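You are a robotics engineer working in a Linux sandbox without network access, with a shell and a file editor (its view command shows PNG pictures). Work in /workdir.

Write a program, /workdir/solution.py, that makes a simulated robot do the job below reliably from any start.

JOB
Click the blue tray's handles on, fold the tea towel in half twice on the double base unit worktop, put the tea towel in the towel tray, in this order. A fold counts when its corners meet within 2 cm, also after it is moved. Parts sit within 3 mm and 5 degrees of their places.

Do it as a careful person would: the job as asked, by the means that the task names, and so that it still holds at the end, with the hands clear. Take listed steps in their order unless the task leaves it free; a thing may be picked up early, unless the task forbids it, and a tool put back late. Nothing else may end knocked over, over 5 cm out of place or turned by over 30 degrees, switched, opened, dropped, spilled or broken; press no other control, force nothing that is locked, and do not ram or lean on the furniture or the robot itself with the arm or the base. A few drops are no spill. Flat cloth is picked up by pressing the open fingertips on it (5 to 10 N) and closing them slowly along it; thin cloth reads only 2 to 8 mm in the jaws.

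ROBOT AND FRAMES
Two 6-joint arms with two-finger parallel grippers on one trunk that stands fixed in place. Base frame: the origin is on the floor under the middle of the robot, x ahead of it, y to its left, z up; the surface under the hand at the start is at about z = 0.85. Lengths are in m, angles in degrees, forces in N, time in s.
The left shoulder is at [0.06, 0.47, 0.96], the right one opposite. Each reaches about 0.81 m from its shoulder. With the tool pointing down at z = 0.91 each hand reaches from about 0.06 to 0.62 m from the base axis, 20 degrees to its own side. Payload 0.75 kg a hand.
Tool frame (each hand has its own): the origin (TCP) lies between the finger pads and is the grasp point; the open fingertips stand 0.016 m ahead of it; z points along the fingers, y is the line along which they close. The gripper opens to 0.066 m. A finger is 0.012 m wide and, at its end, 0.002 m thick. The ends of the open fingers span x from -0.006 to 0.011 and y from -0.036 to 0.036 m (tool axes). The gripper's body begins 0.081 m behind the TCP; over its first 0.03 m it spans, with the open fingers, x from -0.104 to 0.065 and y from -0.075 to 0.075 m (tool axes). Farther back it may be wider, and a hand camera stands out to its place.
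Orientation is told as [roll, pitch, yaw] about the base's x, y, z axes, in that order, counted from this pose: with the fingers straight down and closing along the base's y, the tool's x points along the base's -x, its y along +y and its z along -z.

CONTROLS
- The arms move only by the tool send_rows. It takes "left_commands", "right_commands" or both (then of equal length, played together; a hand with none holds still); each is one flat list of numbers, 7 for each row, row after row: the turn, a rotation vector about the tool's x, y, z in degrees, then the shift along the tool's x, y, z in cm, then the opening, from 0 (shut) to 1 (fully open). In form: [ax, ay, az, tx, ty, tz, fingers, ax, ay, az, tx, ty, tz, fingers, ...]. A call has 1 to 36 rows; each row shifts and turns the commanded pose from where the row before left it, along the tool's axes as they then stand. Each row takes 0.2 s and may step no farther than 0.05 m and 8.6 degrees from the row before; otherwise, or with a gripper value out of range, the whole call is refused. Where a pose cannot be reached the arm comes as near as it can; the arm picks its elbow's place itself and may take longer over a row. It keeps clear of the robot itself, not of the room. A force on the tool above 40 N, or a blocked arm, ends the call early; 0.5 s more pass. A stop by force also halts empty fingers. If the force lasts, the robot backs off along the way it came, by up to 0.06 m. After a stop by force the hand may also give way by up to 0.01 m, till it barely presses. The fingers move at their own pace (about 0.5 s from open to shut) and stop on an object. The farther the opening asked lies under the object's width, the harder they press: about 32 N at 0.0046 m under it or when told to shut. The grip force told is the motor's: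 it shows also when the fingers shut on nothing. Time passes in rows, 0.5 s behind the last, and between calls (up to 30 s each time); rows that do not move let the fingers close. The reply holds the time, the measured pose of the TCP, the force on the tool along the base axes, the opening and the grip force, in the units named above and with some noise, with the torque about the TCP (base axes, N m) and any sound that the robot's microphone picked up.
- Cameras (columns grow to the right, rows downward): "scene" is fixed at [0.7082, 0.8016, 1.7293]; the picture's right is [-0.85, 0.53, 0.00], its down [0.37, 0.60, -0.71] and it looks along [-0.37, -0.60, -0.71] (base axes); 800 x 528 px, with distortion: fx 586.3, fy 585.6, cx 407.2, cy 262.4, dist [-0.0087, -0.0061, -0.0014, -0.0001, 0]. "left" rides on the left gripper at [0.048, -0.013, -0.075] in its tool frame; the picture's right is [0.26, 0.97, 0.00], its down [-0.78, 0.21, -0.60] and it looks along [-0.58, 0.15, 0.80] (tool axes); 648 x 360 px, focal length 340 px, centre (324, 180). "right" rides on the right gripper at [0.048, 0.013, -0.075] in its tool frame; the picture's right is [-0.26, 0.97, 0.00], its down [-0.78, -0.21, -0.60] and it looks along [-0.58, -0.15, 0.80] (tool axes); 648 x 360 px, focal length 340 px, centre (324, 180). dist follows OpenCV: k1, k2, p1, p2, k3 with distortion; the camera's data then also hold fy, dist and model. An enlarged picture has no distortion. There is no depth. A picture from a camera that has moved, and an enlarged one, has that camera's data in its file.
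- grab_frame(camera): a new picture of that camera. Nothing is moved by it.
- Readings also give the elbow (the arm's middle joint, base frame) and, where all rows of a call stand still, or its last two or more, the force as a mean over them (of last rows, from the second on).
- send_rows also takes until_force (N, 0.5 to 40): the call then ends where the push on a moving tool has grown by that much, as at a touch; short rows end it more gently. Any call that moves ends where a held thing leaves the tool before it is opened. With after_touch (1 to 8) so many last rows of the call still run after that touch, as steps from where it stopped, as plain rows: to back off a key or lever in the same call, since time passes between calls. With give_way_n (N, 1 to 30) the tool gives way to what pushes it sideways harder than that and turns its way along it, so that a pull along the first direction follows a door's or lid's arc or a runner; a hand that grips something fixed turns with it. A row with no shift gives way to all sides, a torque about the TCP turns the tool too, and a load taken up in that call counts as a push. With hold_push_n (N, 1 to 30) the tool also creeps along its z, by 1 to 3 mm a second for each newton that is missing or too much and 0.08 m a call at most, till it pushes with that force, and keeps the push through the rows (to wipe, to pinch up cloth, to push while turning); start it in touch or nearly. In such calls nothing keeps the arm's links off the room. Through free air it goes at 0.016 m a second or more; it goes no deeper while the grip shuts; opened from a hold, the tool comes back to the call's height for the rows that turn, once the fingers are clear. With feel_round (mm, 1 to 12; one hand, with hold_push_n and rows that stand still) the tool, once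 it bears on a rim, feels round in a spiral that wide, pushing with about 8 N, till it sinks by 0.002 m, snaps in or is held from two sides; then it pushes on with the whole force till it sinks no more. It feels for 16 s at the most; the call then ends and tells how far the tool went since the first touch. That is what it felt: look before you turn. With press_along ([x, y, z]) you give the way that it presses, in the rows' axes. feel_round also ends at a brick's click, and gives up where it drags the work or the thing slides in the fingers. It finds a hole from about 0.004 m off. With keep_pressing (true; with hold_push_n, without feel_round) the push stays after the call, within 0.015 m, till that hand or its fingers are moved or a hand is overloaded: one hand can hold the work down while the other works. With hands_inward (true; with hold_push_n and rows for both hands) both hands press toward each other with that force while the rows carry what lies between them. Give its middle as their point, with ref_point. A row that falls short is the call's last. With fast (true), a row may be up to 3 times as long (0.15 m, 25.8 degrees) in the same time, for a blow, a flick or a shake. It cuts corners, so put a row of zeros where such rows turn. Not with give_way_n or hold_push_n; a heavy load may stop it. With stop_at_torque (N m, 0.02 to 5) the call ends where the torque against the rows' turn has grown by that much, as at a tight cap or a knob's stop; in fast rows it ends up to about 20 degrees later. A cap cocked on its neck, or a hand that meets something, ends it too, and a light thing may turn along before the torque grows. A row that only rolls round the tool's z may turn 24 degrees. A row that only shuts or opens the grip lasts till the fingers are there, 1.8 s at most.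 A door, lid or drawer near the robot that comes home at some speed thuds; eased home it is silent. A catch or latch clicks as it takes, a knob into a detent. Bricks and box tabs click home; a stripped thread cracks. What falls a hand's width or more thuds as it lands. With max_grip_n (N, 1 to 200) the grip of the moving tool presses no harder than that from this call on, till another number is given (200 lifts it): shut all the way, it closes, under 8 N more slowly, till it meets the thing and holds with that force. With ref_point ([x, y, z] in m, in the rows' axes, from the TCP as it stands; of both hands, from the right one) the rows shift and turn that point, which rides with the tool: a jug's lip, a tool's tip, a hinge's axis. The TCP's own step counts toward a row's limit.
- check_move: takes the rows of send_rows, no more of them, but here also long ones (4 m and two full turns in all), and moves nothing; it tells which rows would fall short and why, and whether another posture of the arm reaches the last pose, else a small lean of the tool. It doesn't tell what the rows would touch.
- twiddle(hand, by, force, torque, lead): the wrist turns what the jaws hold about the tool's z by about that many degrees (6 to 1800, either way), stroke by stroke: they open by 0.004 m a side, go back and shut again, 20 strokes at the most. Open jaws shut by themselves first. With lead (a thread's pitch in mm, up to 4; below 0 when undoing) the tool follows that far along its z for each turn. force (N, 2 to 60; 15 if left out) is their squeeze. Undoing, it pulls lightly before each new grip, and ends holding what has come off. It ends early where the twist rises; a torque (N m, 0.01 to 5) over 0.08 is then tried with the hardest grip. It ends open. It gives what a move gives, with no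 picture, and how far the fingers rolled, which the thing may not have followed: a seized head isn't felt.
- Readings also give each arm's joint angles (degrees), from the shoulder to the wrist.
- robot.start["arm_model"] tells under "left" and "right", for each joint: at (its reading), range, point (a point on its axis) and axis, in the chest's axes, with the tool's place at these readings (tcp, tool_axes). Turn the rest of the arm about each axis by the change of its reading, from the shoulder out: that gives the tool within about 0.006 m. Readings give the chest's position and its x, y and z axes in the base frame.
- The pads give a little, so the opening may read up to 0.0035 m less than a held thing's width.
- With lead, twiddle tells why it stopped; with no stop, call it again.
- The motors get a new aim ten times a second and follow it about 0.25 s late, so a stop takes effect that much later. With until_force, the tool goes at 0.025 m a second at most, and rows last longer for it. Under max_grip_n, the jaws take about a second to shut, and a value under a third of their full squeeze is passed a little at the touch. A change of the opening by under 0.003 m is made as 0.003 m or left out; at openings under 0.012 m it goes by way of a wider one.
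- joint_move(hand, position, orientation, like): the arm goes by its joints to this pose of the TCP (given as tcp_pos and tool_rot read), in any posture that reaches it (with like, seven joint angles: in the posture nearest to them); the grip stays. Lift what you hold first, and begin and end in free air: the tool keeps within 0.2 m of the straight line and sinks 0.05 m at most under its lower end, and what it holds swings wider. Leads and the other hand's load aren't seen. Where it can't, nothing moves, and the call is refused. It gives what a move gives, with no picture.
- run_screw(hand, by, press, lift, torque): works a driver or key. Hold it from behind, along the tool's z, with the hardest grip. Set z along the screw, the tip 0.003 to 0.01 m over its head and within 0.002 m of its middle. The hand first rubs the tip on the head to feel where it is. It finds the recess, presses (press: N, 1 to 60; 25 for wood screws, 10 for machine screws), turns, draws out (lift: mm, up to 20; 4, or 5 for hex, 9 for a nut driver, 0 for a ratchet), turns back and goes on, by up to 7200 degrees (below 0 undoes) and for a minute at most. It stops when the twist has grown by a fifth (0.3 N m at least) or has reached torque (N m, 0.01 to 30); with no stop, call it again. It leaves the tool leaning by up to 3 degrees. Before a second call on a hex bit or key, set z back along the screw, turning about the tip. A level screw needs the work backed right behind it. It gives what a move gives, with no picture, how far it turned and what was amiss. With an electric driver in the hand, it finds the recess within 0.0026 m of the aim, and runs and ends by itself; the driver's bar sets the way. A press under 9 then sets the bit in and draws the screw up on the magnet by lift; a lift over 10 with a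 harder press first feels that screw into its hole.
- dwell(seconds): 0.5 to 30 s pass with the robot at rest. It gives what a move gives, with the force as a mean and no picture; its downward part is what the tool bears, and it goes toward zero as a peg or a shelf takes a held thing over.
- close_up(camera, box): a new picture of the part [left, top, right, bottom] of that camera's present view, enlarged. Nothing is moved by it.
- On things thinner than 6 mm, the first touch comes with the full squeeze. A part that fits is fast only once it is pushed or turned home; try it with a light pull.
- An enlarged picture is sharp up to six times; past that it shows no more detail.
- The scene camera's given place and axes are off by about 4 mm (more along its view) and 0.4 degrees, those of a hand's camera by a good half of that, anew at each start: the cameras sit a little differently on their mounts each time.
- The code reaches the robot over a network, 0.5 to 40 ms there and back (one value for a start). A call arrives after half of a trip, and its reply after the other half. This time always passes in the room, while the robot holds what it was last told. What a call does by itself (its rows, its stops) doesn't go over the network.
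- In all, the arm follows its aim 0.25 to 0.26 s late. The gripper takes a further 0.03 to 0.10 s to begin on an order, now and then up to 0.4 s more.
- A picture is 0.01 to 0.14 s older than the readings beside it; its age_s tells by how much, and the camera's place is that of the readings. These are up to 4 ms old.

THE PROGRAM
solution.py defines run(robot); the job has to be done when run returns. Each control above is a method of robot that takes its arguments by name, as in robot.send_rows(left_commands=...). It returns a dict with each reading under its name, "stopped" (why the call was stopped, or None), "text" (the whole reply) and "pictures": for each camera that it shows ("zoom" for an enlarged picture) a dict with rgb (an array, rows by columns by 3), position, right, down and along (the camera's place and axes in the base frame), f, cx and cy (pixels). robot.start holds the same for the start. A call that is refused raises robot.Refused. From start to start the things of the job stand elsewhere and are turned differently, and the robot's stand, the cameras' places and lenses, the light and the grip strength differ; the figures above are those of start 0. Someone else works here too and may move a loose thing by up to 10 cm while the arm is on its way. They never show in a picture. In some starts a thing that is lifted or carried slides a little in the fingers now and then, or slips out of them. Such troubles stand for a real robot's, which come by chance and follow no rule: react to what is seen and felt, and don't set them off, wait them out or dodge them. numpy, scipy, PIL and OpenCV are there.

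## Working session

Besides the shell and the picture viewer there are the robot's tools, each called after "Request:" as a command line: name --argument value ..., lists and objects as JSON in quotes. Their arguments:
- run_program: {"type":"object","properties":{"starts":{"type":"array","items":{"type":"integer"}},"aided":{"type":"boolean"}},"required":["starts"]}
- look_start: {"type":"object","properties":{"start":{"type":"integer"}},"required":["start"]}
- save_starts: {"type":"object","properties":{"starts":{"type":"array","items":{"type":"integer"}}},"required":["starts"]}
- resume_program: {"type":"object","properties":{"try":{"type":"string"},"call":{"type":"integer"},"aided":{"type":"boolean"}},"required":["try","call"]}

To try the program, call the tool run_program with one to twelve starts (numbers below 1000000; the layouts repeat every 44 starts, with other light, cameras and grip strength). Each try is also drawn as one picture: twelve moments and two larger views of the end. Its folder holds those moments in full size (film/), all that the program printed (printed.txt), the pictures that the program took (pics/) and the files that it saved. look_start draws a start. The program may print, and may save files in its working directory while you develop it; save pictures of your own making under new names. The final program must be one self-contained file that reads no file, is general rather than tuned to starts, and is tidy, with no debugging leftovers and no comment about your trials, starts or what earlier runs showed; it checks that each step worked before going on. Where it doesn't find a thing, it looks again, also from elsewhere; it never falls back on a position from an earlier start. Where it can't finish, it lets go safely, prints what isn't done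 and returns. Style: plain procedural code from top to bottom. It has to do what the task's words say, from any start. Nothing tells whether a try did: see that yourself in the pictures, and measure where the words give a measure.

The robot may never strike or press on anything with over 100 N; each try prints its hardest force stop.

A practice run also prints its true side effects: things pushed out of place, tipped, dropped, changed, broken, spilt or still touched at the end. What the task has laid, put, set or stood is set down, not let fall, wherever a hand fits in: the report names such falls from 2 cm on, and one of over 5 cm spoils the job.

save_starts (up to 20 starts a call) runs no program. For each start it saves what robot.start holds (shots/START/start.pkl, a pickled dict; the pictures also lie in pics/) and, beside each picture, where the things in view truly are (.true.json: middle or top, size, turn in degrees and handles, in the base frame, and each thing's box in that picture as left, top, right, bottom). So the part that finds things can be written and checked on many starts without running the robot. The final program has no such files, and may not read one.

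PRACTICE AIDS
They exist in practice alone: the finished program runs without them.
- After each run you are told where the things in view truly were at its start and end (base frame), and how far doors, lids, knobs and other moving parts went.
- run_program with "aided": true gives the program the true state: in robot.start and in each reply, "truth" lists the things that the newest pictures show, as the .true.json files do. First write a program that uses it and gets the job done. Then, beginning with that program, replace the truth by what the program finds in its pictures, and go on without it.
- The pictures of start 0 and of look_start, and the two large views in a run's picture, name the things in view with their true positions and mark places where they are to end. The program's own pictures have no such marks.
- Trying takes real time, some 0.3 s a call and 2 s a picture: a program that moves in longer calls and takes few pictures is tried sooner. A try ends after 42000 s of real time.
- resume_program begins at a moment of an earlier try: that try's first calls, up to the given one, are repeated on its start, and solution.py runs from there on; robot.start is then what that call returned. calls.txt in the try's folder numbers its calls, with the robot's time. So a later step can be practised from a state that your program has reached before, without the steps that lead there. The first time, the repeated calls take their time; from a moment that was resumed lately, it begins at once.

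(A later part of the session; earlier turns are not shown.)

```bash
cd /workdir; for s in 0 44 88; do echo == $s; grep -e '->' runs/009_start$s/printed.txt; done; sed -n '/steps/,$p' runs/009_start0/printed.txt | cut -c1-130
```

```text
== 0
   -> 0.008 roll -5.95 cmdroll -6.0 tip [-0.0102 -0.0184  0.0038] F [2.61, -0.28, 10.75] T 0.5
   -> 0.016 roll -6.22 cmdroll -6.0 tip [-0.0101 -0.0185  0.0037] F [-1.29, -3.65, 17.39] T 0.88
   -> 0.008 roll -2.46 cmdroll -3.0 tip [-0.0137 -0.0161  0.0014] F [-1.63, -1.77, 10.53] T 0.39
   -> 0.016 roll -2.55 cmdroll -3.0 tip [-0.0136 -0.0161  0.0013] F [-4.13, -4.14, 17.91] T 0.81
   -> 0.008 roll 0.28 cmdroll 0.0 tip [-0.0121 -0.0154  0.0025] F [-1.69, -1.18, 10.99] T -0.17
   -> 0.016 roll 0.0 cmdroll 0.0 tip [-0.0117 -0.0152  0.002 ] F [-6.32, -3.81, 17.66] T -0.18
   -> 0.008 roll 3.5 cmdroll 3.0 tip [-0.0119 -0.0134  0.0039] F [-2.51, -1.69, 10.44] T -0.12
   -> 0.016 roll 3.11 cmdroll 3.0 tip [-0.0114 -0.0134  0.0034] F [-4.83, -2.84, 17.41] T -0.21
   -> 0.008 roll 6.33 cmdroll 6.0 tip [-0.0115 -0.0158  0.0049] F [-1.14, -1.11, 12.26] T -0.08
   -> 0.016 roll 5.94 cmdroll 6.0 tip [-0.0114 -0.0159  0.0045] F [-2.78, -2.23, 16.16] T -0.17
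   -> 0.008 roll -6.4 cmdroll -6.0 tip [-0.0461 -0.0028  0.0047] F [0.08, -0.82, 2.04] T 0.04
   -> 0.016 roll -6.5 cmdroll -6.0 tip [-0.0456 -0.0029  0.0033] F [-5.16, 0.04, 20.35] T 0.72
   -> 0.008 roll -3.6 cmdroll -3.0 tip [-0.0459  0.0012  0.0071] F [-0.02, 0.35, 2.24] T 0.02
   -> 0.016 roll -3.6 cmdroll -3.0 tip [-0.0453  0.0013  0.0014] F [-2.06, 0.19, 14.57] T 0.54
   -> 0.008 roll -0.8 cmdroll 0.0 tip [-0.0466  0.0001  0.0062] F [0.63, 0.78, 2.33] T -0.04
   -> 0.016 roll -0.8 cmdroll 0.0 tip [-0.0458 -0.      0.0002] F [-1.28, 1.44, 10.54] T -0.31
   -> 0.008 roll 2.2 cmdroll 3.0 tip [-0.0461  0.0017  0.0069] F [0.24, 0.47, 2.22] T -0.05
   -> 0.016 roll 2.2 cmdroll 3.0 tip [-0.0455  0.001   0.0018] F [-2.02, 1.08, 11.77] T -0.39
   -> 0.008 roll 5.4 cmdroll 6.0 tip [-0.0463 -0.0008  0.0067] F [0.21, 0.64, 1.89] T -0.02
   -> 0.016 roll 5.3 cmdroll 6.0 tip [-0.0459 -0.0012  0.0031] F [-2.42, 0.56, 14.53] T -0.43
== 44
   -> 0.008 roll -5.67 cmdroll -6.0 tip [-0.0116 -0.01    0.0035] F [-5.18, -3.89, 11.05] T 0.45
   -> 0.016 roll -5.65 cmdroll -6.0 tip [-0.0115 -0.01    0.0033] F [-5.24, -5.44, 20.26] T 1.07
   -> 0.008 roll -2.55 cmdroll -3.0 tip [-0.0146 -0.009   0.0013] F [-0.99, -1.29, 10.61] T 0.54
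   -> 0.016 roll -2.54 cmdroll -3.0 tip [-0.0145 -0.0091  0.0011] F [-3.37, -3.64, 18.07] T 0.97
   -> 0.008 roll 0.47 cmdroll 0.0 tip [-0.0132 -0.0085  0.0028] F [-3.93, -2.41, 10.22] T -0.11
   -> 0.016 roll 0.38 cmdroll 0.0 tip [-0.0122 -0.0085  0.0024] F [-6.44, -4.05, 17.57] T -0.2
   -> 0.008 roll 3.49 cmdroll 3.0 tip [-0.0133 -0.0087  0.0038] F [-1.39, -1.26, 12.85] T -0.13
   -> 0.016 roll 3.2 cmdroll 3.0 tip [-0.0129 -0.0088  0.0035] F [-6.16, -3.75, 18.4] T -0.14
   -> 0.008 roll 6.42 cmdroll 6.0 tip [-0.0128 -0.0081  0.0052] F [-2.51, -2.13, 13.36] T -0.12
   -> 0.016 roll 6.12 cmdroll 6.0 tip [-0.0123 -0.0081  0.0047] F [-5.4, -3.97, 18.8] T -0.17
   -> 0.008 roll -6.2 cmdroll -6.0 tip [-0.0474  0.0046  0.0035] F [0.25, -0.54, 2.64] T 0.12
   -> 0.016 roll -6.2 cmdroll -6.0 tip [-0.0472  0.0047  0.0031] F [-7.51, 0.79, 23.42] T 0.85
   -> 0.008 roll -3.4 cmdroll -3.0 tip [-0.0451  0.0065  0.0025] F [0.53, 0.28, 2.09] T 0.0
   -> 0.016 roll -3.4 cmdroll -3.0 tip [-0.0448  0.0063  0.0012] F [-4.91, 0.25, 20.78] T 0.74
   -> 0.008 roll -0.4 cmdroll 0.0 tip [-0.0452  0.0056  0.0032] F [0.31, 0.9, 2.36] T -0.06
   -> 0.016 roll -0.5 cmdroll 0.0 tip [-0.0448  0.0049  0.    ] F [-4.1, 1.39, 17.48] T -0.54
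   -> 0.008 roll 2.3 cmdroll 3.0 tip [-0.0464  0.0061  0.0036] F [0.29, 0.39, 2.1] T 0.0
   -> 0.016 roll 2.3 cmdroll 3.0 tip [-0.0455  0.0055  0.0016] F [-5.38, 1.67, 22.24] T -0.64
   -> 0.008 roll 5.4 cmdroll 6.0 tip [-0.0463  0.0056  0.0035] F [-0.71, 0.71, 8.91] T -0.29
   -> 0.016 roll 5.3 cmdroll 6.0 tip [-0.0459  0.0052  0.003 ] F [-6.95, 1.59, 25.6] T -0.77
== 88
   -> 0.008 roll -5.47 cmdroll -6.0 tip [-0.014  -0.01    0.0033] F [0.24, -2.08, 11.26] T 0.58
   -> 0.016 roll -5.55 cmdroll -6.0 tip [-0.0139 -0.0101  0.0032] F [-3.27, -4.69, 18.84] T 1.04
   -> 0.008 roll -2.36 cmdroll -3.0 tip [-0.0159 -0.0075  0.0015] F [-2.47, -1.93, 8.57] T -0.1
   -> 0.016 roll -2.45 cmdroll -3.0 tip [-0.0153 -0.0074  0.0012] F [-4.92, -3.89, 16.34] T 0.06
   -> 0.008 roll 0.47 cmdroll 0.0 tip [-0.0173 -0.0061  0.0027] F [0.27, -0.23, 10.73] T -0.14
   -> 0.016 roll 0.38 cmdroll 0.0 tip [-0.0168 -0.006   0.0025] F [-4.87, -3.27, 16.69] T -0.16
   -> 0.008 roll 3.49 cmdroll 3.0 tip [-0.0176 -0.0063  0.004 ] F [-0.69, -0.98, 12.22] T -0.14
   -> 0.016 roll 3.2 cmdroll 3.0 tip [-0.0173 -0.0062  0.0037] F [-5.72, -3.73, 16.02] T -0.27
   -> 0.008 roll 6.6 cmdroll 6.0 tip [-0.0169 -0.0056  0.0056] F [-1.48, -1.04, 11.48] T -0.13
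   -> 0.016 roll 6.4 cmdroll 6.0 tip [-0.0164 -0.0056  0.0052] F [-4.69, -4.01, 17.85] T -0.14
   -> 0.008 roll -6.2 cmdroll -6.0 tip [-0.0504  0.0074  0.0045] F [0.19, -0.17, 1.91] T 0.06
   -> 0.016 roll -6.2 cmdroll -6.0 tip [-0.0498  0.0074  0.0031] F [-4.97, 0.21, 20.91] T 0.74
   -> 0.008 roll -3.2 cmdroll -3.0 tip [-0.0498  0.0083  0.0035] F [0.58, 0.43, 1.77] T 0.06
   -> 0.016 roll -3.2 cmdroll -3.0 tip [-0.0489  0.0084  0.0009] F [-2.56, -0.06, 16.93] T 0.63
   -> 0.008 roll -0.4 cmdroll 0.0 tip [-0.0503  0.0089  0.0041] F [0.17, 0.84, 1.72] T -0.02
   -> 0.016 roll -0.4 cmdroll 0.0 tip [-0.0501  0.0085  0.0001] F [-3.29, 0.84, 15.52] T -0.48
   -> 0.008 roll 2.6 cmdroll 3.0 tip [-0.0499  0.0086  0.0049] F [0.38, 0.62, 1.85] T -0.03
   -> 0.016 roll 2.6 cmdroll 3.0 tip [-0.0502  0.0081  0.0017] F [-2.38, 1.28, 16.86] T -0.53
   -> 0.008 roll 5.7 cmdroll 6.0 tip [-0.0497  0.0097  0.0041] F [0.68, 0.33, 1.97] T -0.01
   -> 0.016 roll 5.6 cmdroll 6.0 tip [-0.0495  0.0095  0.0032] F [-4.06, 1.77, 20.2] T -0.61
steps
right cmd [ 0.3915 -0.4     0.95  ] got [0.3882, -0.3997, 0.9478] [-0.2, 0.7, -0.3] F [-3.2, -1.4, -0.5] w 0.0661 0.1 None 64.1 {}
right cmd [ 0.393 -0.4    0.95 ] got [0.3902, -0.3999, 0.9467] [-0.2, 0.7, -0.2] F [-4.6, -0.4, -0.4] w 0.0661 0.1 None 64.8 {}
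right cmd [ 0.3945 -0.4     0.95  ] got [0.3911, -0.4002, 0.947] [-0.1, 0.7, -0.2] F [-4.0, -0.8, -1.3] w 0.0661 0.1 None 65.6 {}
right cmd [ 0.396 -0.4    0.95 ] got [0.3918, -0.4, 0.9458] [-0.1, 0.7, -0.2] F [-4.4, -0.9, -0.3] w 0.0661 0.1 None 66.3 {}
right cmd [ 0.3975 -0.4     0.95  ] got [0.3935, -0.3996, 0.9451] [-0.1, 0.7, -0.2] F [-4.1, -0.1, -0.4] w 0.0661 0.2 None 67.1 {}
right cmd [ 0.399 -0.4    0.95 ] got [0.3955, -0.3994, 0.9457] [-0.1, 0.6, -0.2] F [-4.3, -0.5, -1.1] w 0.0661 0.1 None 67.8 {}
right cmd [ 0.3975 -0.4     0.95  ] got [0.3956, -0.3994, 0.9459] [-0.1, 0.6, -0.2] F [-1.2, -0.7, 0.4] w 0.0661 0.0 None 68.6 {}
right cmd [ 0.396 -0.4    0.95 ] got [0.3963, -0.3992, 0.946] [-0.1, 0.4, -0.2] F [2.0, 1.3, 0.5] w 0.0661 0.1 None 69.3 {}
right cmd [ 0.3945 -0.4     0.95  ] got [0.3945, -0.3998, 0.9441] [-0.1, 0.7, -0.2] F [4.4, 0.3, 0.1] w 0.0661 0.1 None 70.1 {}
right cmd [ 0.393 -0.4    0.95 ] got [0.393, -0.3999, 0.9427] [-0.2, 0.9, -0.2] F [5.4, 1.5, -0.3] w 0.0661 0.0 None 70.8 {}
right cmd [ 0.3915 -0.4     0.95  ] got [0.3919, -0.4001, 0.9433] [-0.2, 0.9, -0.2] F [5.1, 0.8, -0.7] w 0.0661 0.1 None 71.6 {}
right cmd [ 0.39 -0.4   0.95] got [0.391, -0.4003, 0.9428] [-0.2, 0.9, -0.2] F [6.1, 1.2, 0.3] w 0.0661 0.1 None 72.3 {}
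right cmd [ 0.3885 -0.4     0.95  ] got [0.3884, -0.4008, 0.943] [-0.2, 1.0, -0.2] F [4.8, 1.7, -0.4] w 0.0661 0.1 None 73.1 {}
right cmd [ 0.387 -0.4    0.95 ] got [0.387, -0.401, 0.9445] [-0.1, 0.8, -0.2] F [4.6, -0.1, -0.4] w 0.0661 0.1 None 73.8 {}
right cmd [ 0.3855 -0.4     0.95  ] got [0.3852, -0.4013, 0.9439] [-0.2, 0.9, -0.2] F [4.3, 0.3, 0.6] w 0.0661 0.2 None 74.6 {}
right cmd [ 0.387 -0.4    0.95 ] got [0.3852, -0.4013, 0.9438] [-0.2, 0.9, -0.2] F [1.3, 0.0, -1.9] w 0.0661 0.1 None 75.3 {}
right cmd [ 0.3885 -0.4     0.95  ] got [0.3852, -0.4013, 0.9439] [-0.2, 0.9, -0.2] F [-1.7, -0.6, -1.3] w 0.0661 0.2 None 76.1 {}
right cmd [ 0.39 -0.4   0.95] got [0.3865, -0.4011, 0.9449] [-0.1, 0.7, -0.2] F [-3.8, -0.9, -1.2] w 0.0661 0.1 None 76.8 {}
right cmd [ 0.39   -0.3985  0.95  ] got [0.3863, -0.4009, 0.9452] [-0.1, 0.8, -0.2] F [-2.0, -0.9, -0.9] w 0.0661 0.0 None 77.6 {}
right cmd [ 0.39  -0.397  0.95 ] got [0.3864, -0.3997, 0.9454] [-0.1, 0.7, -0.2] F [-2.8, -0.2, -0.4] w 0.0661 0.2 None 78.3 {}
right cmd [ 0.39   -0.3955  0.95  ] got [0.3869, -0.3979, 0.9451] [-0.1, 0.6, -0.2] F [-4.2, -1.2, -1.4] w 0.0661 0.0 None 79.0 {}
right cmd [ 0.39  -0.394  0.95 ] got [0.3876, -0.3973, 0.9455] [-0.1, 0.6, -0.2] F [-5.1, -1.5, -0.9] w 0.0661 0.1 None 79.8 {}
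right cmd [ 0.39   -0.3925  0.95  ] got [0.3875, -0.3955, 0.9454] [-0.1, 0.5, -0.2] F [-2.4, -1.4, -0.3] w 0.0661 0.0 None 80.5 {}
right cmd [ 0.39  -0.391  0.95 ] got [0.3872, -0.3941, 0.9452] [-0.1, 0.5, -0.1] F [-2.9, -0.7, 0.6] w 0.0661 0.2 None 81.3 {}
right cmd [ 0.39   -0.3925  0.95  ] got [0.3872, -0.3941, 0.9453] [-0.1, 0.5, -0.1] F [-2.6, -0.7, -0.8] w 0.0661 0.1 None 82.0 {}
right cmd [ 0.39  -0.394  0.95 ] got [0.3875, -0.3941, 0.9453] [-0.1, 0.5, -0.1] F [-0.7, 0.4, -0.1] w 0.0661 0.1 None 82.8 {}
right cmd [ 0.39   -0.3955  0.95  ] got [0.3881, -0.3945, 0.9452] [-0.1, 0.5, -0.2] F [0.3, 1.1, -0.5] w 0.0661 0.0 None 83.5 {}
right cmd [ 0.39  -0.397  0.95 ] got [0.3884, -0.3968, 0.9452] [-0.1, 0.4, -0.2] F [0.6, 1.1, 0.6] w 0.0661 0.0 None 84.3 {}
right cmd [ 0.39   -0.3985  0.95  ] got [0.3887, -0.3982, 0.9451] [0.0, 0.4, -0.2] F [2.2, 1.5, 1.3] w 0.0661 0.0 None 85.0 {}
right cmd [ 0.39 -0.4   0.95] got [0.3888, -0.3994, 0.9451] [-0.1, 0.4, -0.2] F [1.9, 1.4, 0.5] w 0.0661 0.0 None 85.8 {}
right cmd [ 0.39   -0.4015  0.95  ] got [0.3888, -0.4, 0.9451] [-0.1, 0.4, -0.2] F [2.8, 1.4, 0.7] w 0.0661 0.0 None 86.5 {}
right cmd [ 0.39  -0.403  0.95 ] got [0.389, -0.4016, 0.9448] [-0.1, 0.5, -0.2] F [2.4, 0.8, -0.2] w 0.0661 0.0 None 87.3 {}
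right cmd [ 0.39   -0.4045  0.95  ] got [0.3892, -0.4033, 0.945] [-0.1, 0.5, -0.2] F [2.3, 1.3, -0.1] w 0.0661 0.0 None 88.0 {}
right cmd [ 0.39  -0.403  0.95 ] got [0.3887, -0.4034, 0.945] [-0.1, 0.6, -0.2] F [1.3, -0.3, -0.7] w 0.0661 0.0 None 88.8 {}
right cmd [ 0.39   -0.4015  0.95  ] got [0.3886, -0.4032, 0.9449] [-0.1, 0.6, -0.2] F [0.2, -0.8, -0.3] w 0.0661 0.0 None 89.5 {}
right cmd [ 0.39 -0.4   0.95] got [0.3885, -0.403, 0.9449] [-0.1, 0.7, -0.2] F [-0.8, -0.8, -0.5] w 0.0661 0.0 None 90.3 {}
right cmd [ 0.39   -0.4     0.9515] got [0.3878, -0.4023, 0.9451] [-0.1, 0.8, -0.2] F [1.0, -0.4, -0.6] w 0.0661 0.1 None 91.0 {}
right cmd [ 0.39  -0.4    0.953] got [0.387, -0.4023, 0.9453] [-0.2, 1.0, -0.2] F [0.5, -0.3, -1.1] w 0.0661 0.1 None 91.8 {}
right cmd [ 0.39   -0.4     0.9545] got [0.3862, -0.4025, 0.9454] [-0.3, 1.3, -0.2] F [0.2, -1.0, -1.9] w 0.0661 0.1 None 92.6 {}
right cmd [ 0.39  -0.4    0.956] got [0.3866, -0.4022, 0.9468] [-0.5, 1.3, -0.2] F [-1.3, -1.3, -1.7] w 0.0661 0.0 None 93.4 {}
right cmd [ 0.39   -0.4     0.9575] got [0.3857, -0.4023, 0.9472] [-0.5, 1.5, -0.2] F [0.3, -0.9, -2.5] w 0.0661 0.1 None 94.1 {}
right cmd [ 0.39  -0.4    0.959] got [0.3863, -0.4022, 0.9478] [-0.5, 1.4, -0.2] F [-0.1, 0.6, -3.2] w 0.0661 0.1 None 94.9 {}
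right cmd [ 0.39   -0.4     0.9575] got [0.3864, -0.4022, 0.9479] [-0.5, 1.4, -0.2] F [0.8, -0.3, -2.3] w 0.0661 0.0 None 95.6 {}
right cmd [ 0.39  -0.4    0.956] got [0.3872, -0.4019, 0.9481] [-0.4, 1.1, -0.2] F [1.4, 0.6, -1.0] w 0.0661 0.1 None 96.4 {}
right cmd [ 0.39   -0.4     0.9545] got [0.3877, -0.4017, 0.9482] [-0.4, 1.0, -0.2] F [1.4, -0.4, -0.6] w 0.0661 0.0 None 97.1 {}
right cmd [ 0.39  -0.4    0.953] got [0.389, -0.4014, 0.9479] [-0.3, 0.6, -0.2] F [1.9, 0.1, 0.3] w 0.0661 0.1 None 97.8 {}
right cmd [ 0.39   -0.4     0.9515] got [0.3897, -0.4012, 0.9478] [-0.3, 0.4, -0.2] F [3.8, 0.2, -0.4] w 0.0661 0.0 None 98.6 {}
right cmd [ 0.39 -0.4   0.95] got [0.3889, -0.4013, 0.9459] [-0.3, 0.3, -0.2] F [2.8, -0.2, 1.1] w 0.0661 0.1 None 99.3 {}
right cmd [ 0.39   -0.4     0.9485] got [0.3898, -0.4011, 0.9457] [-0.2, 0.1, -0.2] F [0.4, -0.1, 2.6] w 0.0661 0.1 None 100.1 {}
right cmd [ 0.39  -0.4    0.947] got [0.3901, -0.4009, 0.9452] [-0.2, 0.0, -0.2] F [1.2, -0.7, 1.1] w 0.0661 0.1 None 100.8 {}
right cmd [ 0.39   -0.4     0.9455] got [0.3904, -0.4009, 0.9441] [-0.2, -0.1, -0.2] F [0.3, -0.6, 2.3] w 0.0661 0.0 None 101.6 {}
right cmd [ 0.39  -0.4    0.947] got [0.39, -0.4001, 0.9441] [-0.2, -0.1, -0.2] F [0.5, -0.1, 1.6] w 0.0661 0.2 None 102.3 {}
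right cmd [ 0.39   -0.4     0.9485] got [0.3884, -0.4005, 0.9441] [-0.3, 0.3, -0.2] F [0.2, -1.2, -0.1] w 0.0661 0.0 None 103.1 {}
right cmd [ 0.39 -0.4   0.95] got [0.3876, -0.4006, 0.944] [-0.3, 0.6, -0.2] F [-0.7, -0.8, -1.6] w 0.0661 0.0 None 103.8 {}
dither
right cmd [ 0.41 -0.38  0.94] got [0.4055, -0.3806, 0.9358] [-0.4, 0.7, 0.0] F [-3.9, -2.5, -1.0] w 0.0661 0.1 None 104.6 {}
right cmd [ 0.41 -0.38  0.94] got [0.4071, -0.3817, 0.9337] [-0.4, 0.8, -0.2] F [1.3, 0.1, -0.4] w 0.0661 0.0 None 106.9 {}
right cmd [ 0.39 -0.36  0.95] got [0.3899, -0.3627, 0.9446] [-0.5, 0.8, 0.0] F [5.1, 1.1, 0.3] w 0.0661 0.0 None 107.7 {}
right cmd [ 0.39 -0.36  0.95] got [0.3885, -0.3616, 0.9438] [-0.5, 0.7, -0.2] F [1.5, -0.1, -1.0] w 0.0661 0.0 None 110.0 {}
right cmd [ 0.41 -0.38  0.94] got [0.4058, -0.3803, 0.9362] [-0.5, 0.7, -0.4] F [-3.9, -0.6, -0.8] w 0.0661 0.1 None 110.8 {}
right cmd [ 0.41 -0.38  0.94] got [0.4094, -0.3806, 0.9355] [-0.4, 0.5, -0.2] F [0.0, 0.6, -0.6] w 0.0661 0.1 None 113.1 {}
right cmd [ 0.39 -0.4   0.95] got [0.3925, -0.398, 0.9433] [-0.4, 0.7, -0.3] F [4.9, 0.6, -0.1] w 0.0661 0.0 None 113.9 {}
right cmd [ 0.39 -0.4   0.95] got [0.3887, -0.4006, 0.9414] [-0.5, 1.1, -0.2] F [2.9, 1.1, -1.2] w 0.0661 0.1 None 116.2 {}
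```

```bash
cd /workdir; ls; cat lib0.py; echo ------; cat exp.py
```

```text
cal1.py
cal2.py
exp.py
lib0.py
mont.py
pics
runs
shots
solution.py
start0
summ.py
v
vis.py
import numpy as np
from scipy.spatial.transform import Rotation as Rot
R0=np.diag([-1.,1,-1])
def rot(rpy): return Rot.from_euler('xyz',rpy,degrees=True).as_matrix()@R0
cmd={}
RB=[None]
def init(robot):
    st=robot.start; RB[0]=robot
    for h in('left','right'): cmd[h]=(np.array(st[h+'_tcp_pos']),rot(st[h+'_tool_rot']))
def rows(h,p,R,g,step=0.04,astep=7,n=None):
    p0,Rr=cmd[h]
    rv=Rot.from_matrix(Rr.T@R).as_rotvec()
    if n is None: n=int(max(1,np.ceil(np.linalg.norm(p-p0)/step),np.ceil(np.degrees(np.linalg.norm(rv))/astep)))
    out=[];Rc=Rr
    for i in range(n):
        d=Rc.T@(p-p0)/n*100
        out+=list(np.degrees(rv/n))+list(d)+[g]
        Rc=Rc@Rot.from_rotvec(rv/n).as_matrix()
    cmd[h]=(np.array(p),R)
    return [float(x) for x in out]
def show(h,r):
    print(h,'cmd',np.round(cmd[h][0],4),'got',r[h+'_tcp_pos'],r[h+'_tool_rot'],'F',r[h+'_contact_force'],'w',r[h+'_grip_width'],r[h+'_grip_force'],r['stopped'],r['time'],{k:v for k,v in r.items() if not k.startswith(('left','right','chest')) and k not in('text','truth','pictures','time','stopped')})
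def move(h,p,rpy,g=1,step=0.04,n=None,**kw):
    R=rot(rpy) if np.ndim(rpy)==1 else rpy
    r=RB[0].send_rows(**{h+'_commands':rows(h,np.array(p,float),R,g,step,n=n)},**kw)
    show(h,r)
    pm,Rm=np.array(r[h+'_tcp_pos']),rot(r[h+'_tool_rot'])
    if r['stopped'] or kw.get('hold_push_n') or np.linalg.norm(pm-p)>0.025 or Rot.from_matrix(Rm.T@R).magnitude()>0.07:
        print('   resync:',' | '.join(l for l in r['text'].split('\n') if not l.startswith(('left_','right_','chest')))); cmd[h]=(pm,Rm)
    return r
def truth(r,name): return [t for t in r['truth'] if t['name']==name]
def proj(pic,P):
    d=np.asarray(P,float)-pic['position']; z=d@pic['along']
    return np.stack([pic['cx']+pic['f']*(d@pic['right'])/z,pic['cy']+pic['f']*(d@pic['down'])/z],-1)
def zoom_at(cam,pic,P,w):
    u,v=proj(pic,P); H,W=pic['rgb'].shape[:2]; h=w*H/W
    u=np.clip(u,w/2,W-w/2); v=np.clip(v,h/2,H-h/2)
    return RB[0].close_up(camera=cam,box=[int(u-w/2),int(v-h/2),int(u+w/2),int(v+h/2)])
def fk(model,q):
    R=np.eye(3);t=np.zeros(3);J=[]
    for i in range(7):
        a=np.array(model['axis'][i]);p=np.array(model['point'][i])
        if not a.any(): continue
        a=a/np.linalg.norm(a)
        J.append((R@a,R@p+t))
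        Ri=Rot.from_rotvec(a*np.radians(q[i]-model['at'][i])).as_matrix()
        t=t+R@(p-Ri@p);R=R@Ri
    P=R@np.array(model['tcp'])+t
    Jm=np.array([np.r_[np.cross(a,P-p),a] for a,p in J]).T
    return P+[0,0,0.96],R@np.array(model['tool_axes']).T,Jm
def ik(model,p,R,q0):
    q=np.array(q0,float);idx=[0,1,3,4,5,6];rg=np.array(model['range'])
    for it in range(60):
        P,Rc,J=fk(model,q)
        e=np.r_[p-P,0.2*Rot.from_matrix(R@Rc.T).as_rotvec()];J=J.copy();J[3:]*=0.2
        if np.linalg.norm(e)<1e-4:break
        dq=np.linalg.solve(J.T@J+1e-4*np.eye(6),J.T@e)
        dq*=min(1,0.3/np.abs(dq).max())
        q[idx]+=np.degrees(dq);q=np.clip(q,rg[:,0],rg[:,1])
    return q,np.linalg.norm(e)
def lean(yaw,az,tilt):
    """fingers close across yaw; tool tilted by tilt about its own y"""
    return Rot.from_euler('z',yaw,degrees=True).as_matrix()@Rot.from_euler('y',-tilt,degrees=True).as_matrix()@R0
def tcp(tip,R): return np.array(tip)-R@np.array([0.0025,0,0.016])
def path2(pl,pr,gl,gr,**kw):
    a={}
    if pl: a['left_commands']=sum([rows('left',p,R,gl,n=1) for p,R in pl],[])
    if pr: a['right_commands']=sum([rows('right',p,R,gr,n=1) for p,R in pr],[])
    r=RB[0].send_rows(**a,**kw)
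    if pl: show('left',r)
    if pr: show('right',r)
    return r
def snap(P,w=330):
    r=RB[0].close_up(camera='scene',box=[int(x) for x in (lambda u,v:[u-w/2,v-w*.33,u+w/2,v+w*.33])(*proj(RB[0].start['pictures']['scene'],P))])
    t=truth(r,'tea towel')
    print('   towel',{k:v for k,v in t[0].items() if k not in('name','corners')} if t else None)
    return t[0] if t else None
def pinch(h,tip,R,g0=0.6,f=6):
    move(h,tcp(tip+[0,0,0.05],R),R,g0)
    move(h,tcp(tip+[0,0,0.008],R),R,g0,step=0.02)
    p=cmd[h][0]
    r=RB[0].send_rows(**{h+'_commands':[0,0,0,0,0,0,g0]*5},hold_push_n=f);show(h,r)
    r=RB[0].send_rows(**{h+'_commands':sum([[0,0,0,0,0,0,float(g)] for g in list(np.linspace(g0,0,10))+[0,0]],[])},hold_push_n=f);show(h,r)
    print(r['text'].split('\n')[-4:])
    cmd[h]=(np.array(r[h+'_tcp_pos']),rot(r[h+'_tool_rot']))
    RB[0].grab_frame(camera=h)
import os,re
def variant():
    m=re.search(r'start(\d+)',os.getcwd()); print('cwd',os.getcwd(),os.listdir('.'))
    return int(m.group(1))//44 if m else None
def tcp(tip,R): return np.array(tip)-R@np.array([0.005,0,0.016])
def meas(r,h): return np.array(r[h+'_tcp_pos']),rot(r[h+'_tool_rot'])
def both(tg,g,step=0.04,n=None,**kw):
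    if n is None:
        n=1
        for h,(p,R) in tg.items():
            n=max(n,int(np.ceil(np.linalg.norm(p-cmd[h][0])/step)),int(np.ceil(np.degrees(Rot.from_matrix(cmd[h][1].T@R).magnitude())/7)))
    r=RB[0].send_rows(**{h+'_commands':rows(h,p,R,g,n=n) for h,(p,R) in tg.items()},**kw)
    for h in tg: show(h,r)
    return r
def pinch2(tg,w=0.03,f=7,anchor=None):
    g0=w/0.066
    r=both({h:(tcp(t+[0,0,0.03],R),R) for h,(t,R) in tg.items()},g0)
    off={h:(tcp(t+[0,0,0.03],R)-meas(r,h)[0])*[1,1,0] for h,(t,R) in tg.items()}
    r=both({h:(tcp(t+[0,0,0.0],R)+off[h]*0.7,R) for h,(t,R) in tg.items()},g0,step=0.012)
    k=int(w/0.005);a={}
    for h,(t,R) in tg.items():
        dy=0.002 if anchor is None else anchor[h]*w/2/k*100
        a[h+'_commands']=[0,0,0,0,0,0,g0]*4+sum([[0,0,0,0,float(dy),0,float(g)] for g in np.linspace(g0,0,k+1)[1:]],[])+[0,0,0,0,0,0,0]*2
    kw={}
    h,(t,R)=list(tg.items())[0]
    try: r=RB[0].send_rows(**a,hold_push_n=f,press_along=[float(x) for x in R.T@[0,0,-1]])
    except RB[0].Refused as e:
        print('refused',e)
        try: r=RB[0].send_rows(**a,hold_push_n=f)
        except RB[0].Refused as e:
            print('refused',e)
            for k_,v in a.items(): r=RB[0].send_rows(**{k_:v},hold_push_n=f)
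    for h in tg: show(h,r); cmd[h]=meas(r,h)
    print(' | '.join(l for l in r['text'].split('\n') if not l.startswith(('left_','right_','chest'))))
    return r
import pickle
LOG=[]
def logwrap(robot):
    f=robot.send_rows
    def g(**k):
        r=f(**k); LOG.append(({a:b for a,b in k.items()},{h:cmd[h] for h in cmd},{a:b for a,b in r.items() if a not in('pictures',)})); return r
    robot.send_rows=g
def dump(robot): pickle.dump((robot.start['arm_model'],LOG),open('log.pkl','wb'))
------
def run(robot):
    init(robot); st=robot.start; logwrap(robot)
    h='right'
    def still(n=3,g=1):
        return robot.send_rows(right_commands=[0,0,0,0,0,0,g]*n)
    for P,yaw,tilt in(([0.55,-0.17,0.85],90,20),([0.42,-0.53,0.85],0,0)):
        R1=lean(yaw,0,tilt)
        both({h:(tcp(np.array(P)+[0,0,0.2],R1),R1)},1)
        for roll in(-6,-3,0,3,6):
            ax=np.cross(R1[:,1],[0,0,1]);R=Rot.from_rotvec(ax*np.radians(roll)).as_matrix()@R1
            print('roll',roll)
            both({h:(tcp(np.array(P)+[0,0,0.02],R),R)},1)
            for d in(0.008,0.016):
                both({h:(tcp(np.array(P)+[0,0,-d],R),R)},1,step=0.012)
                r=still(); pm,Rm=meas(r,h)
                print('   ->',d,'roll',round(np.degrees(np.arcsin(Rm[2,1])),2),'cmdroll',round(np.degrees(np.arcsin(R[2,1])),2),'tip',(pm+Rm@[0.005,0,0.016]-P).round(4),'F',r['right_mean force'],'T',round(np.dot(r['right_ft_torque'],ax),3))
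        both({h:(tcp(np.array(P)+[0,0,0.2],R1),R1)},1)
    p=np.array([0.39,-0.4,0.95])
    move(h,p,[0,0,0])
    print('steps')
    for ax in range(3):
        for d in [1,1,1,1,1,1,-1,-1,-1,-1,-1,-1,-1,-1,-1,1,1,1]:
            p=p+np.eye(3)[ax]*d*0.0015; move(h,p,[0,0,0])
    print('dither')
    for k in range(4):
        p=p+[0.02*(-1)**k,0.02*(-1)**(k//2),-0.01*(-1)**k]
        move(h,p,[0,0,0])
        R=rot([0,0,0])
        path2([],[(p+a*np.array([0.7,0.7,1.0]),R) for a in(0.010,-0.008,0.006,-0.005,0.004,-0.003,0.002,-0.001,0)],1,1)
    dump(robot)
```

```bash
cd /workdir; cat vis.py; cat mont.py; ls runs; ls shots/0 shots/0/pics; cat shots/0/pics/000_scene.true.json | head -c 5000
```

```text
import numpy as np, cv2, json
from PIL import Image
from scipy.spatial.transform import Rotation as Rot
from scipy.ndimage import map_coordinates
def load(path):
    j=json.load(open(path[:-4]+'.json'))
    p={k:(np.array(v) if isinstance(v,list) else v) for k,v in j.items()}
    p['rgb']=np.array(Image.open(path).convert('RGB'));return p
def T(R,p):
    M=np.eye(4);M[:3,:3]=R;M[:3,3]=p;return M
def camT(pic):
    R=np.array([pic['right'],pic['down'],pic['along']]).T
    u,_,v=np.linalg.svd(R)
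    return T(u@v,pic['position'])
def Rz(d): return Rot.from_euler('z',d,degrees=True).as_matrix()
def app(M,P): return P@M[:3,:3].T+M[:3,3]
def pix(pic,Pc):
    z=np.maximum(Pc[...,2],1e-3)
    return np.stack([pic['cx']+pic['f']*Pc[...,0]/z,pic['cy']+pic.get('fy',pic['f'])*Pc[...,1]/z],-1)-0.5
def box(x0,x1,y0,y1,z0,z1): return np.array([[x,y,z] for x in(x0,x1) for y in(y0,y1) for z in(z0,z1)])
def rrect(a,b,r,z):
    t=np.linspace(0,np.pi/2,5)
    return np.array([[sx*(a-r+r*np.cos(u)),sy*(b-r+r*np.sin(u)),z] for sx in(1,-1) for sy in(1,-1) for u in t])
def tray_parts(s):
    a,b,r,h,lx,ly,lt,lb,tx,tw,tl,tt,ins=s
    parts=[np.vstack([rrect(a,b,r,h),rrect(a-ins,b-ins,r,0.001)])]
    for g in(1,-1):
        parts.append(box(g*(a-0.002),g*lx,-ly,ly,lb,lt))
        parts.append(np.vstack([box(g*tx-tw,g*tx+tw,-tl,tl,lt,tt-0.003),box(g*tx-tw+0.0015,g*tx+tw-0.0015,-tl+0.0015,tl-0.0015,tt,tt)]))
    return parts
def handle_parts(s):
    w,l,h,u,top,r,bend=s
    parts=[box(-w,w,-l,l,0,h)]
    zc=top-r
    path=[(u,h)]+[(u-bend+bend*np.cos(t),zc-bend+bend*np.sin(t)) for t in np.linspace(0,np.pi/2,4)]
    path=path+[(-y,z) for y,z in path[::-1]]
    ang=np.r_[0,np.linspace(0,np.pi/2,4),np.linspace(np.pi/2,np.pi,4),np.pi]
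    t=np.linspace(0,2*np.pi,12,endpoint=False)
    rings=[np.c_[r*np.sin(t),y+r*np.cos(t)*np.cos(a),z+r*np.cos(t)*np.sin(a)] for (y,z),a in zip(path,ang)]
    return parts+[np.vstack(rings[i:i+2]) for i in range(len(rings)-1)]
def outline(parts,eye,step):
    """returns index triples & weights so that the shape can be varied"""
    allp=np.vstack(parts);z=allp.mean(0)-eye
    if eye[2]>allp[:,2].max()+0.02: z=np.array([0,0,-1.])
    z=z/np.linalg.norm(z);x=np.cross(z,[0.31,0.77,0.1]);x/=np.linalg.norm(x);y=np.cross(z,x)
    fl=lambda P:np.c_[(P-eye)@x,(P-eye)@y]/((P-eye)@z)[:,None]*1000
    hulls=[];off=0
    for p in parts:
        q=fl(p).astype(np.float32);i=cv2.convexHull(q,returnPoints=False)[:,0];hulls.append((i+off,q[i]));off+=len(p)
    A,B,W,K=[],[],[],[]
    for k,(i,q) in enumerate(hulls):
        for a,b in zip(i,np.roll(i,-1)):
            L=np.linalg.norm(allp[a]-allp[b]);n=int(L/step+0.5)
            if n:A+=[a]*n;B+=[b]*n;W+=list((np.arange(n)+.5)/n);K+=[k]*n
    A,B,W,K=map(np.array,(A,B,W,K))
    P=allp[A]*(1-W[:,None])+allp[B]*W[:,None];Q=fl(P);keep=np.ones(len(P),bool)
    for k,(i,q) in enumerate(hulls):
        e=np.roll(q,-1,0)-q;e/=np.linalg.norm(e,axis=1,keepdims=True)+1e-9
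        d=e[None,:,0]*(Q[:,None,1]-q[None,:,1])-e[None,:,1]*(Q[:,None,0]-q[None,:,0])
        keep&=~((d.min(1)>0.0)&(K!=k))
    return A[keep],B[keep],W[keep]
def blueness(c): return (c[...,2]-c[...,0])/(c[...,2]+c[...,0]+25)
def find_edges(pic,uv,n,reach,kind):
    img=pic.setdefault('sm',cv2.GaussianBlur(pic['rgb'].astype(np.float32),(0,0),0.7))
    s=np.arange(-reach-3,reach+3.01,0.5)
    g=(uv[:,None]+s[None,:,None]*n[:,None]).astype(np.float32)
    pr=cv2.remap(img,g[...,0],g[...,1],cv2.INTER_LINEAR,borderMode=cv2.BORDER_REPLICATE)
    inn,out=pr[:,:-12],pr[:,12:]
    gr=np.linalg.norm(pr[:,7:-5]-pr[:,5:-7],axis=2)
    bi,bo=blueness(inn),blueness(out)
    if kind=='tray': ok=(bi>0.3)&(bi-bo>0.15)&(out.max(2)>50)
    else: ok=(bo>0.3)&(bo-bi>0.15)&(inn.max(2)>60)
    pk=np.zeros_like(ok);pk[:,1:-1]=(gr[:,1:-1]>=gr[:,:-2])&(gr[:,1:-1]>gr[:,2:])
    ss=s[6:-6];sc=np.where(ok&pk&(gr>6),np.sqrt(gr)*np.exp(-0.5*(ss/reach)**2),0)
    k=sc.argmax(1);r=np.arange(len(k));good=sc[r,k]>0;k=np.clip(k,1,len(ss)-2)
    a,b,c=gr[r,k-1],gr[r,k],gr[r,k+1]
    return ss[k]+0.25*(a-c)/np.minimum(a-2*b+c,-1e-6)*good,good
def match(pic,parts,M,reach,kind,step):
    eye=np.linalg.inv(M)[:3,3];A,B,W=outline(parts,eye,step);V=np.vstack(parts)
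    P=V[A]*(1-W[:,None])+V[B]*W[:,None];Pc=app(M,P)
    uv=pix(pic,Pc);t=pix(pic,app(M,P+(V[B]-V[A])*0.01))-uv;t/=np.linalg.norm(t,axis=1,keepdims=True)+1e-12
    n=np.c_[t[:,1],-t[:,0]];H,Wd=pic['rgb'].shape[:2]
    ins=(Pc[:,2]>0.02)&(uv[:,0]>3)&(uv[:,0]<Wd-4)&(uv[:,1]>3)&(uv[:,1]<H-4)
    A,B,W,uv,n,P=A[ins],B[ins],W[ins],uv[ins],n[ins],P[ins]
    if not len(A): return A,B,W,uv,n,P
    d,good=find_edges(pic,uv,n,reach,kind)
    return A[good],B[good],W[good],(uv+d[:,None]*n)[good],n[good],P[good]
def fit(pic,parts,M,kind,reaches=(30,20,12,8,5,3,3),sig=(0.1,0.03),step=0.002):
    M0=M.copy();piv=np.vstack(parts).mean(0)
    for reach in reaches:
        A,B,W,q,n,P=match(pic,parts,M,reach,kind,step)
        if len(P)<8: return M,0,9
        for it in range(4):
            Pc=app(M,P);r=((q-pix(pic,Pc))*n).sum(1)
            gp=np.c_[n,-(n*Pc[:,:2]).sum(1)/Pc[:,2]]*pic['f']/Pc[:,2:]
            J=np.c_[np.cross(Pc,gp),gp]
            sc=max(0.5,reach/6);w=1/(1+(r/sc)**2)/sc**2/4
            D=M@np.linalg.inv(M0);e=np.r_[Rot.from_matrix(D[:3,:3]).as_rotvec(),D[:3,3]]
            Lm=np.diag(np.repeat(1/np.array(sig)**2,3))
            x=np.linalg.solve(J.T@(J*w[:,None])+Lm,J.T@(w*r)-Lm@e)
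            M=T(Rot.from_rotvec(x[:3]).as_matrix(),x[3:])@M
    return M,int((np.abs(r)<1.5).sum()),float(np.median(np.abs(r)))
def draw(pic,items,scale=1):
    im=cv2.resize(pic['rgb'],None,fx=scale,fy=scale,interpolation=cv2.INTER_CUBIC)
    for parts,M,col in items:
        A,B,W=outline(parts,np.linalg.inv(M)[:3,3],0.0015);V=np.vstack(parts)
        Pc=app(M,V[A]*(1-W[:,None])+V[B]*W[:,None])
        for u,v in (pix(pic,Pc[Pc[:,2]>0.02])+.5)*scale-.5:
            if abs(u)<5000 and abs(v)<5000: cv2.circle(im,(int(round(u)),int(round(v))),1 if scale>1 else 0,col,-1)
    return im
import sys
from PIL import Image, ImageDraw
def mont(files,out,cols=3,w=648):
    ims=[Image.open(f).convert('RGB') for f in files]
    ims=[im.resize((w,int(im.height*w/im.width)),Image.LANCZOS) for im in ims]
    h=max(i.height for i in ims)
    M=Image.new('RGB',(cols*w,h*((len(ims)+cols-1)//cols)))
    for i,im in enumerate(ims):
        ImageDraw.Draw(im).text((3,3),'/'.join(files[i].split('/')[-3:]),fill=(255,255,0))
        M.paste(im,((i%cols)*w,(i//cols)*h))
    M.save(out,quality=90)
if __name__=='__main__':
    mont(sys.argv[4:],sys.argv[1],int(sys.argv[2]),int(sys.argv[3]))
004_start0
005_start0
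006_start0
007_start0
008_start0
008_start44
009_start0
009_start44
009_start88
shots/0:
pics
start.pkl

shots/0/pics:
000_left.json
000_left.png
000_left.true.json
000_right.json
000_right.png
000_right.true.json
000_scene.json
000_scene.png
000_scene.true.json
{"time_s": 0.0, "things": [{"name": "towel tray", "centre": [0.385, -0.274, 0.876], "size": [0.276, 0.21, 0.052], "yaw": -87.0, "tilt": 0, "foot_top_z": [0.85, 0.902], "box": [218, 152, 343, 245]}, {"name": "tray handle", "centre": [0.372, -0.219, 0.877], "size": [0.02, 0.053, 0.047], "yaw": -91.0, "tilt": 0, "foot_top_z": [0.854, 0.9], "box": [283, 194, 307, 218]}, {"name": "tray handle", "centre": [0.377, -0.309, 0.877], "size": [0.02, 0.053, 0.047], "yaw": -83.0, "tilt": 0, "foot_top_z": [0.854, 0.9], "box": [265, 174, 290, 198]}, {"name": "tea towel", "centre": [0.467, 0.098, 0.851], "corners": [[0.611, -0.084, 0.852], [0.606, 0.28, 0.851], [0.305, 0.292, 0.855], [0.31, -0.071, 0.854]], "top_z": 0.856, "own_corners": [[0.305, 0.292, 0.855], [0.31, -0.071, 0.854], [0.611, -0.084, 0.852], [0.606, 0.28, 0.851]], "lies_open": 1.0, "box": [216, 239, 432, 425]}, {"name": "double base unit worktop", "top": [0.598, 0.235, 0.85], "size": [0.692, 0.68], "yaw": -90.0}, {"name": "cloth tray", "top": [0.385, -0.274, 0.854], "size": [0.23, 0.204], "yaw": -87.0}, {"name": "kettle switch", "centre": [0.6, -0.319, 0.888], "handles": [[0.595, -0.32, 0.892]], "moves": "turns", "axis": [0.17, -0.99, 0.0], "pivot": [0.639, -0.312, 0.888], "now": 0.0, "shut_open": [0.0, 14.0], "box": [167, 205, 189, 219]}, {"name": "mug", "centre": [0.59, -0.49, 0.897], "size": [0.116, 0.078, 0.095], "yaw": -120.0, "tilt": 0, "foot_top_z": [0.85, 0.945], "handles": [[0.563, -0.536, 0.905]], "box": [138, 144, 183, 196]}, {"name": "kettle lid", "centre":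 [0.709, -0.303, 1.065], "handles": [[0.714, -0.288, 1.088]], "moves": "turns", "axis": [0.94, -0.34, 0.0], "pivot": [0.689, -0.358, 1.065], "now": -0.0, "shut_open": [0.0, 82.0], "box": [71, 145, 135, 182]}, {"name": "electric kettle", "centre": [0.699, -0.33, 0.964], "size": [0.219, 0.156, 0.196], "yaw": -110.0, "tilt": 0, "foot_top_z": [0.866, 1.062], "handles": [[0.667, -0.417, 0.979]], "box": [72, 138, 174, 265]}, {"name": "kettle base", "centre": [0.71, -0.3, 0.861], "size": [0.179, 0.179, 0.023], "yaw": -110.0, "tilt": 0, "foot_top_z": [0.85, 0.873], "box": [91, 218, 181, 275]}, {"name": "tumbler", "centre": [0.62, -0.65, 0.896], "size": [0.08, 0.078, 0.092], "yaw": -90.0, "tilt": 0, "foot_top_z": [0.85, 0.942], "box": [112, 116, 153, 163]}]}
```

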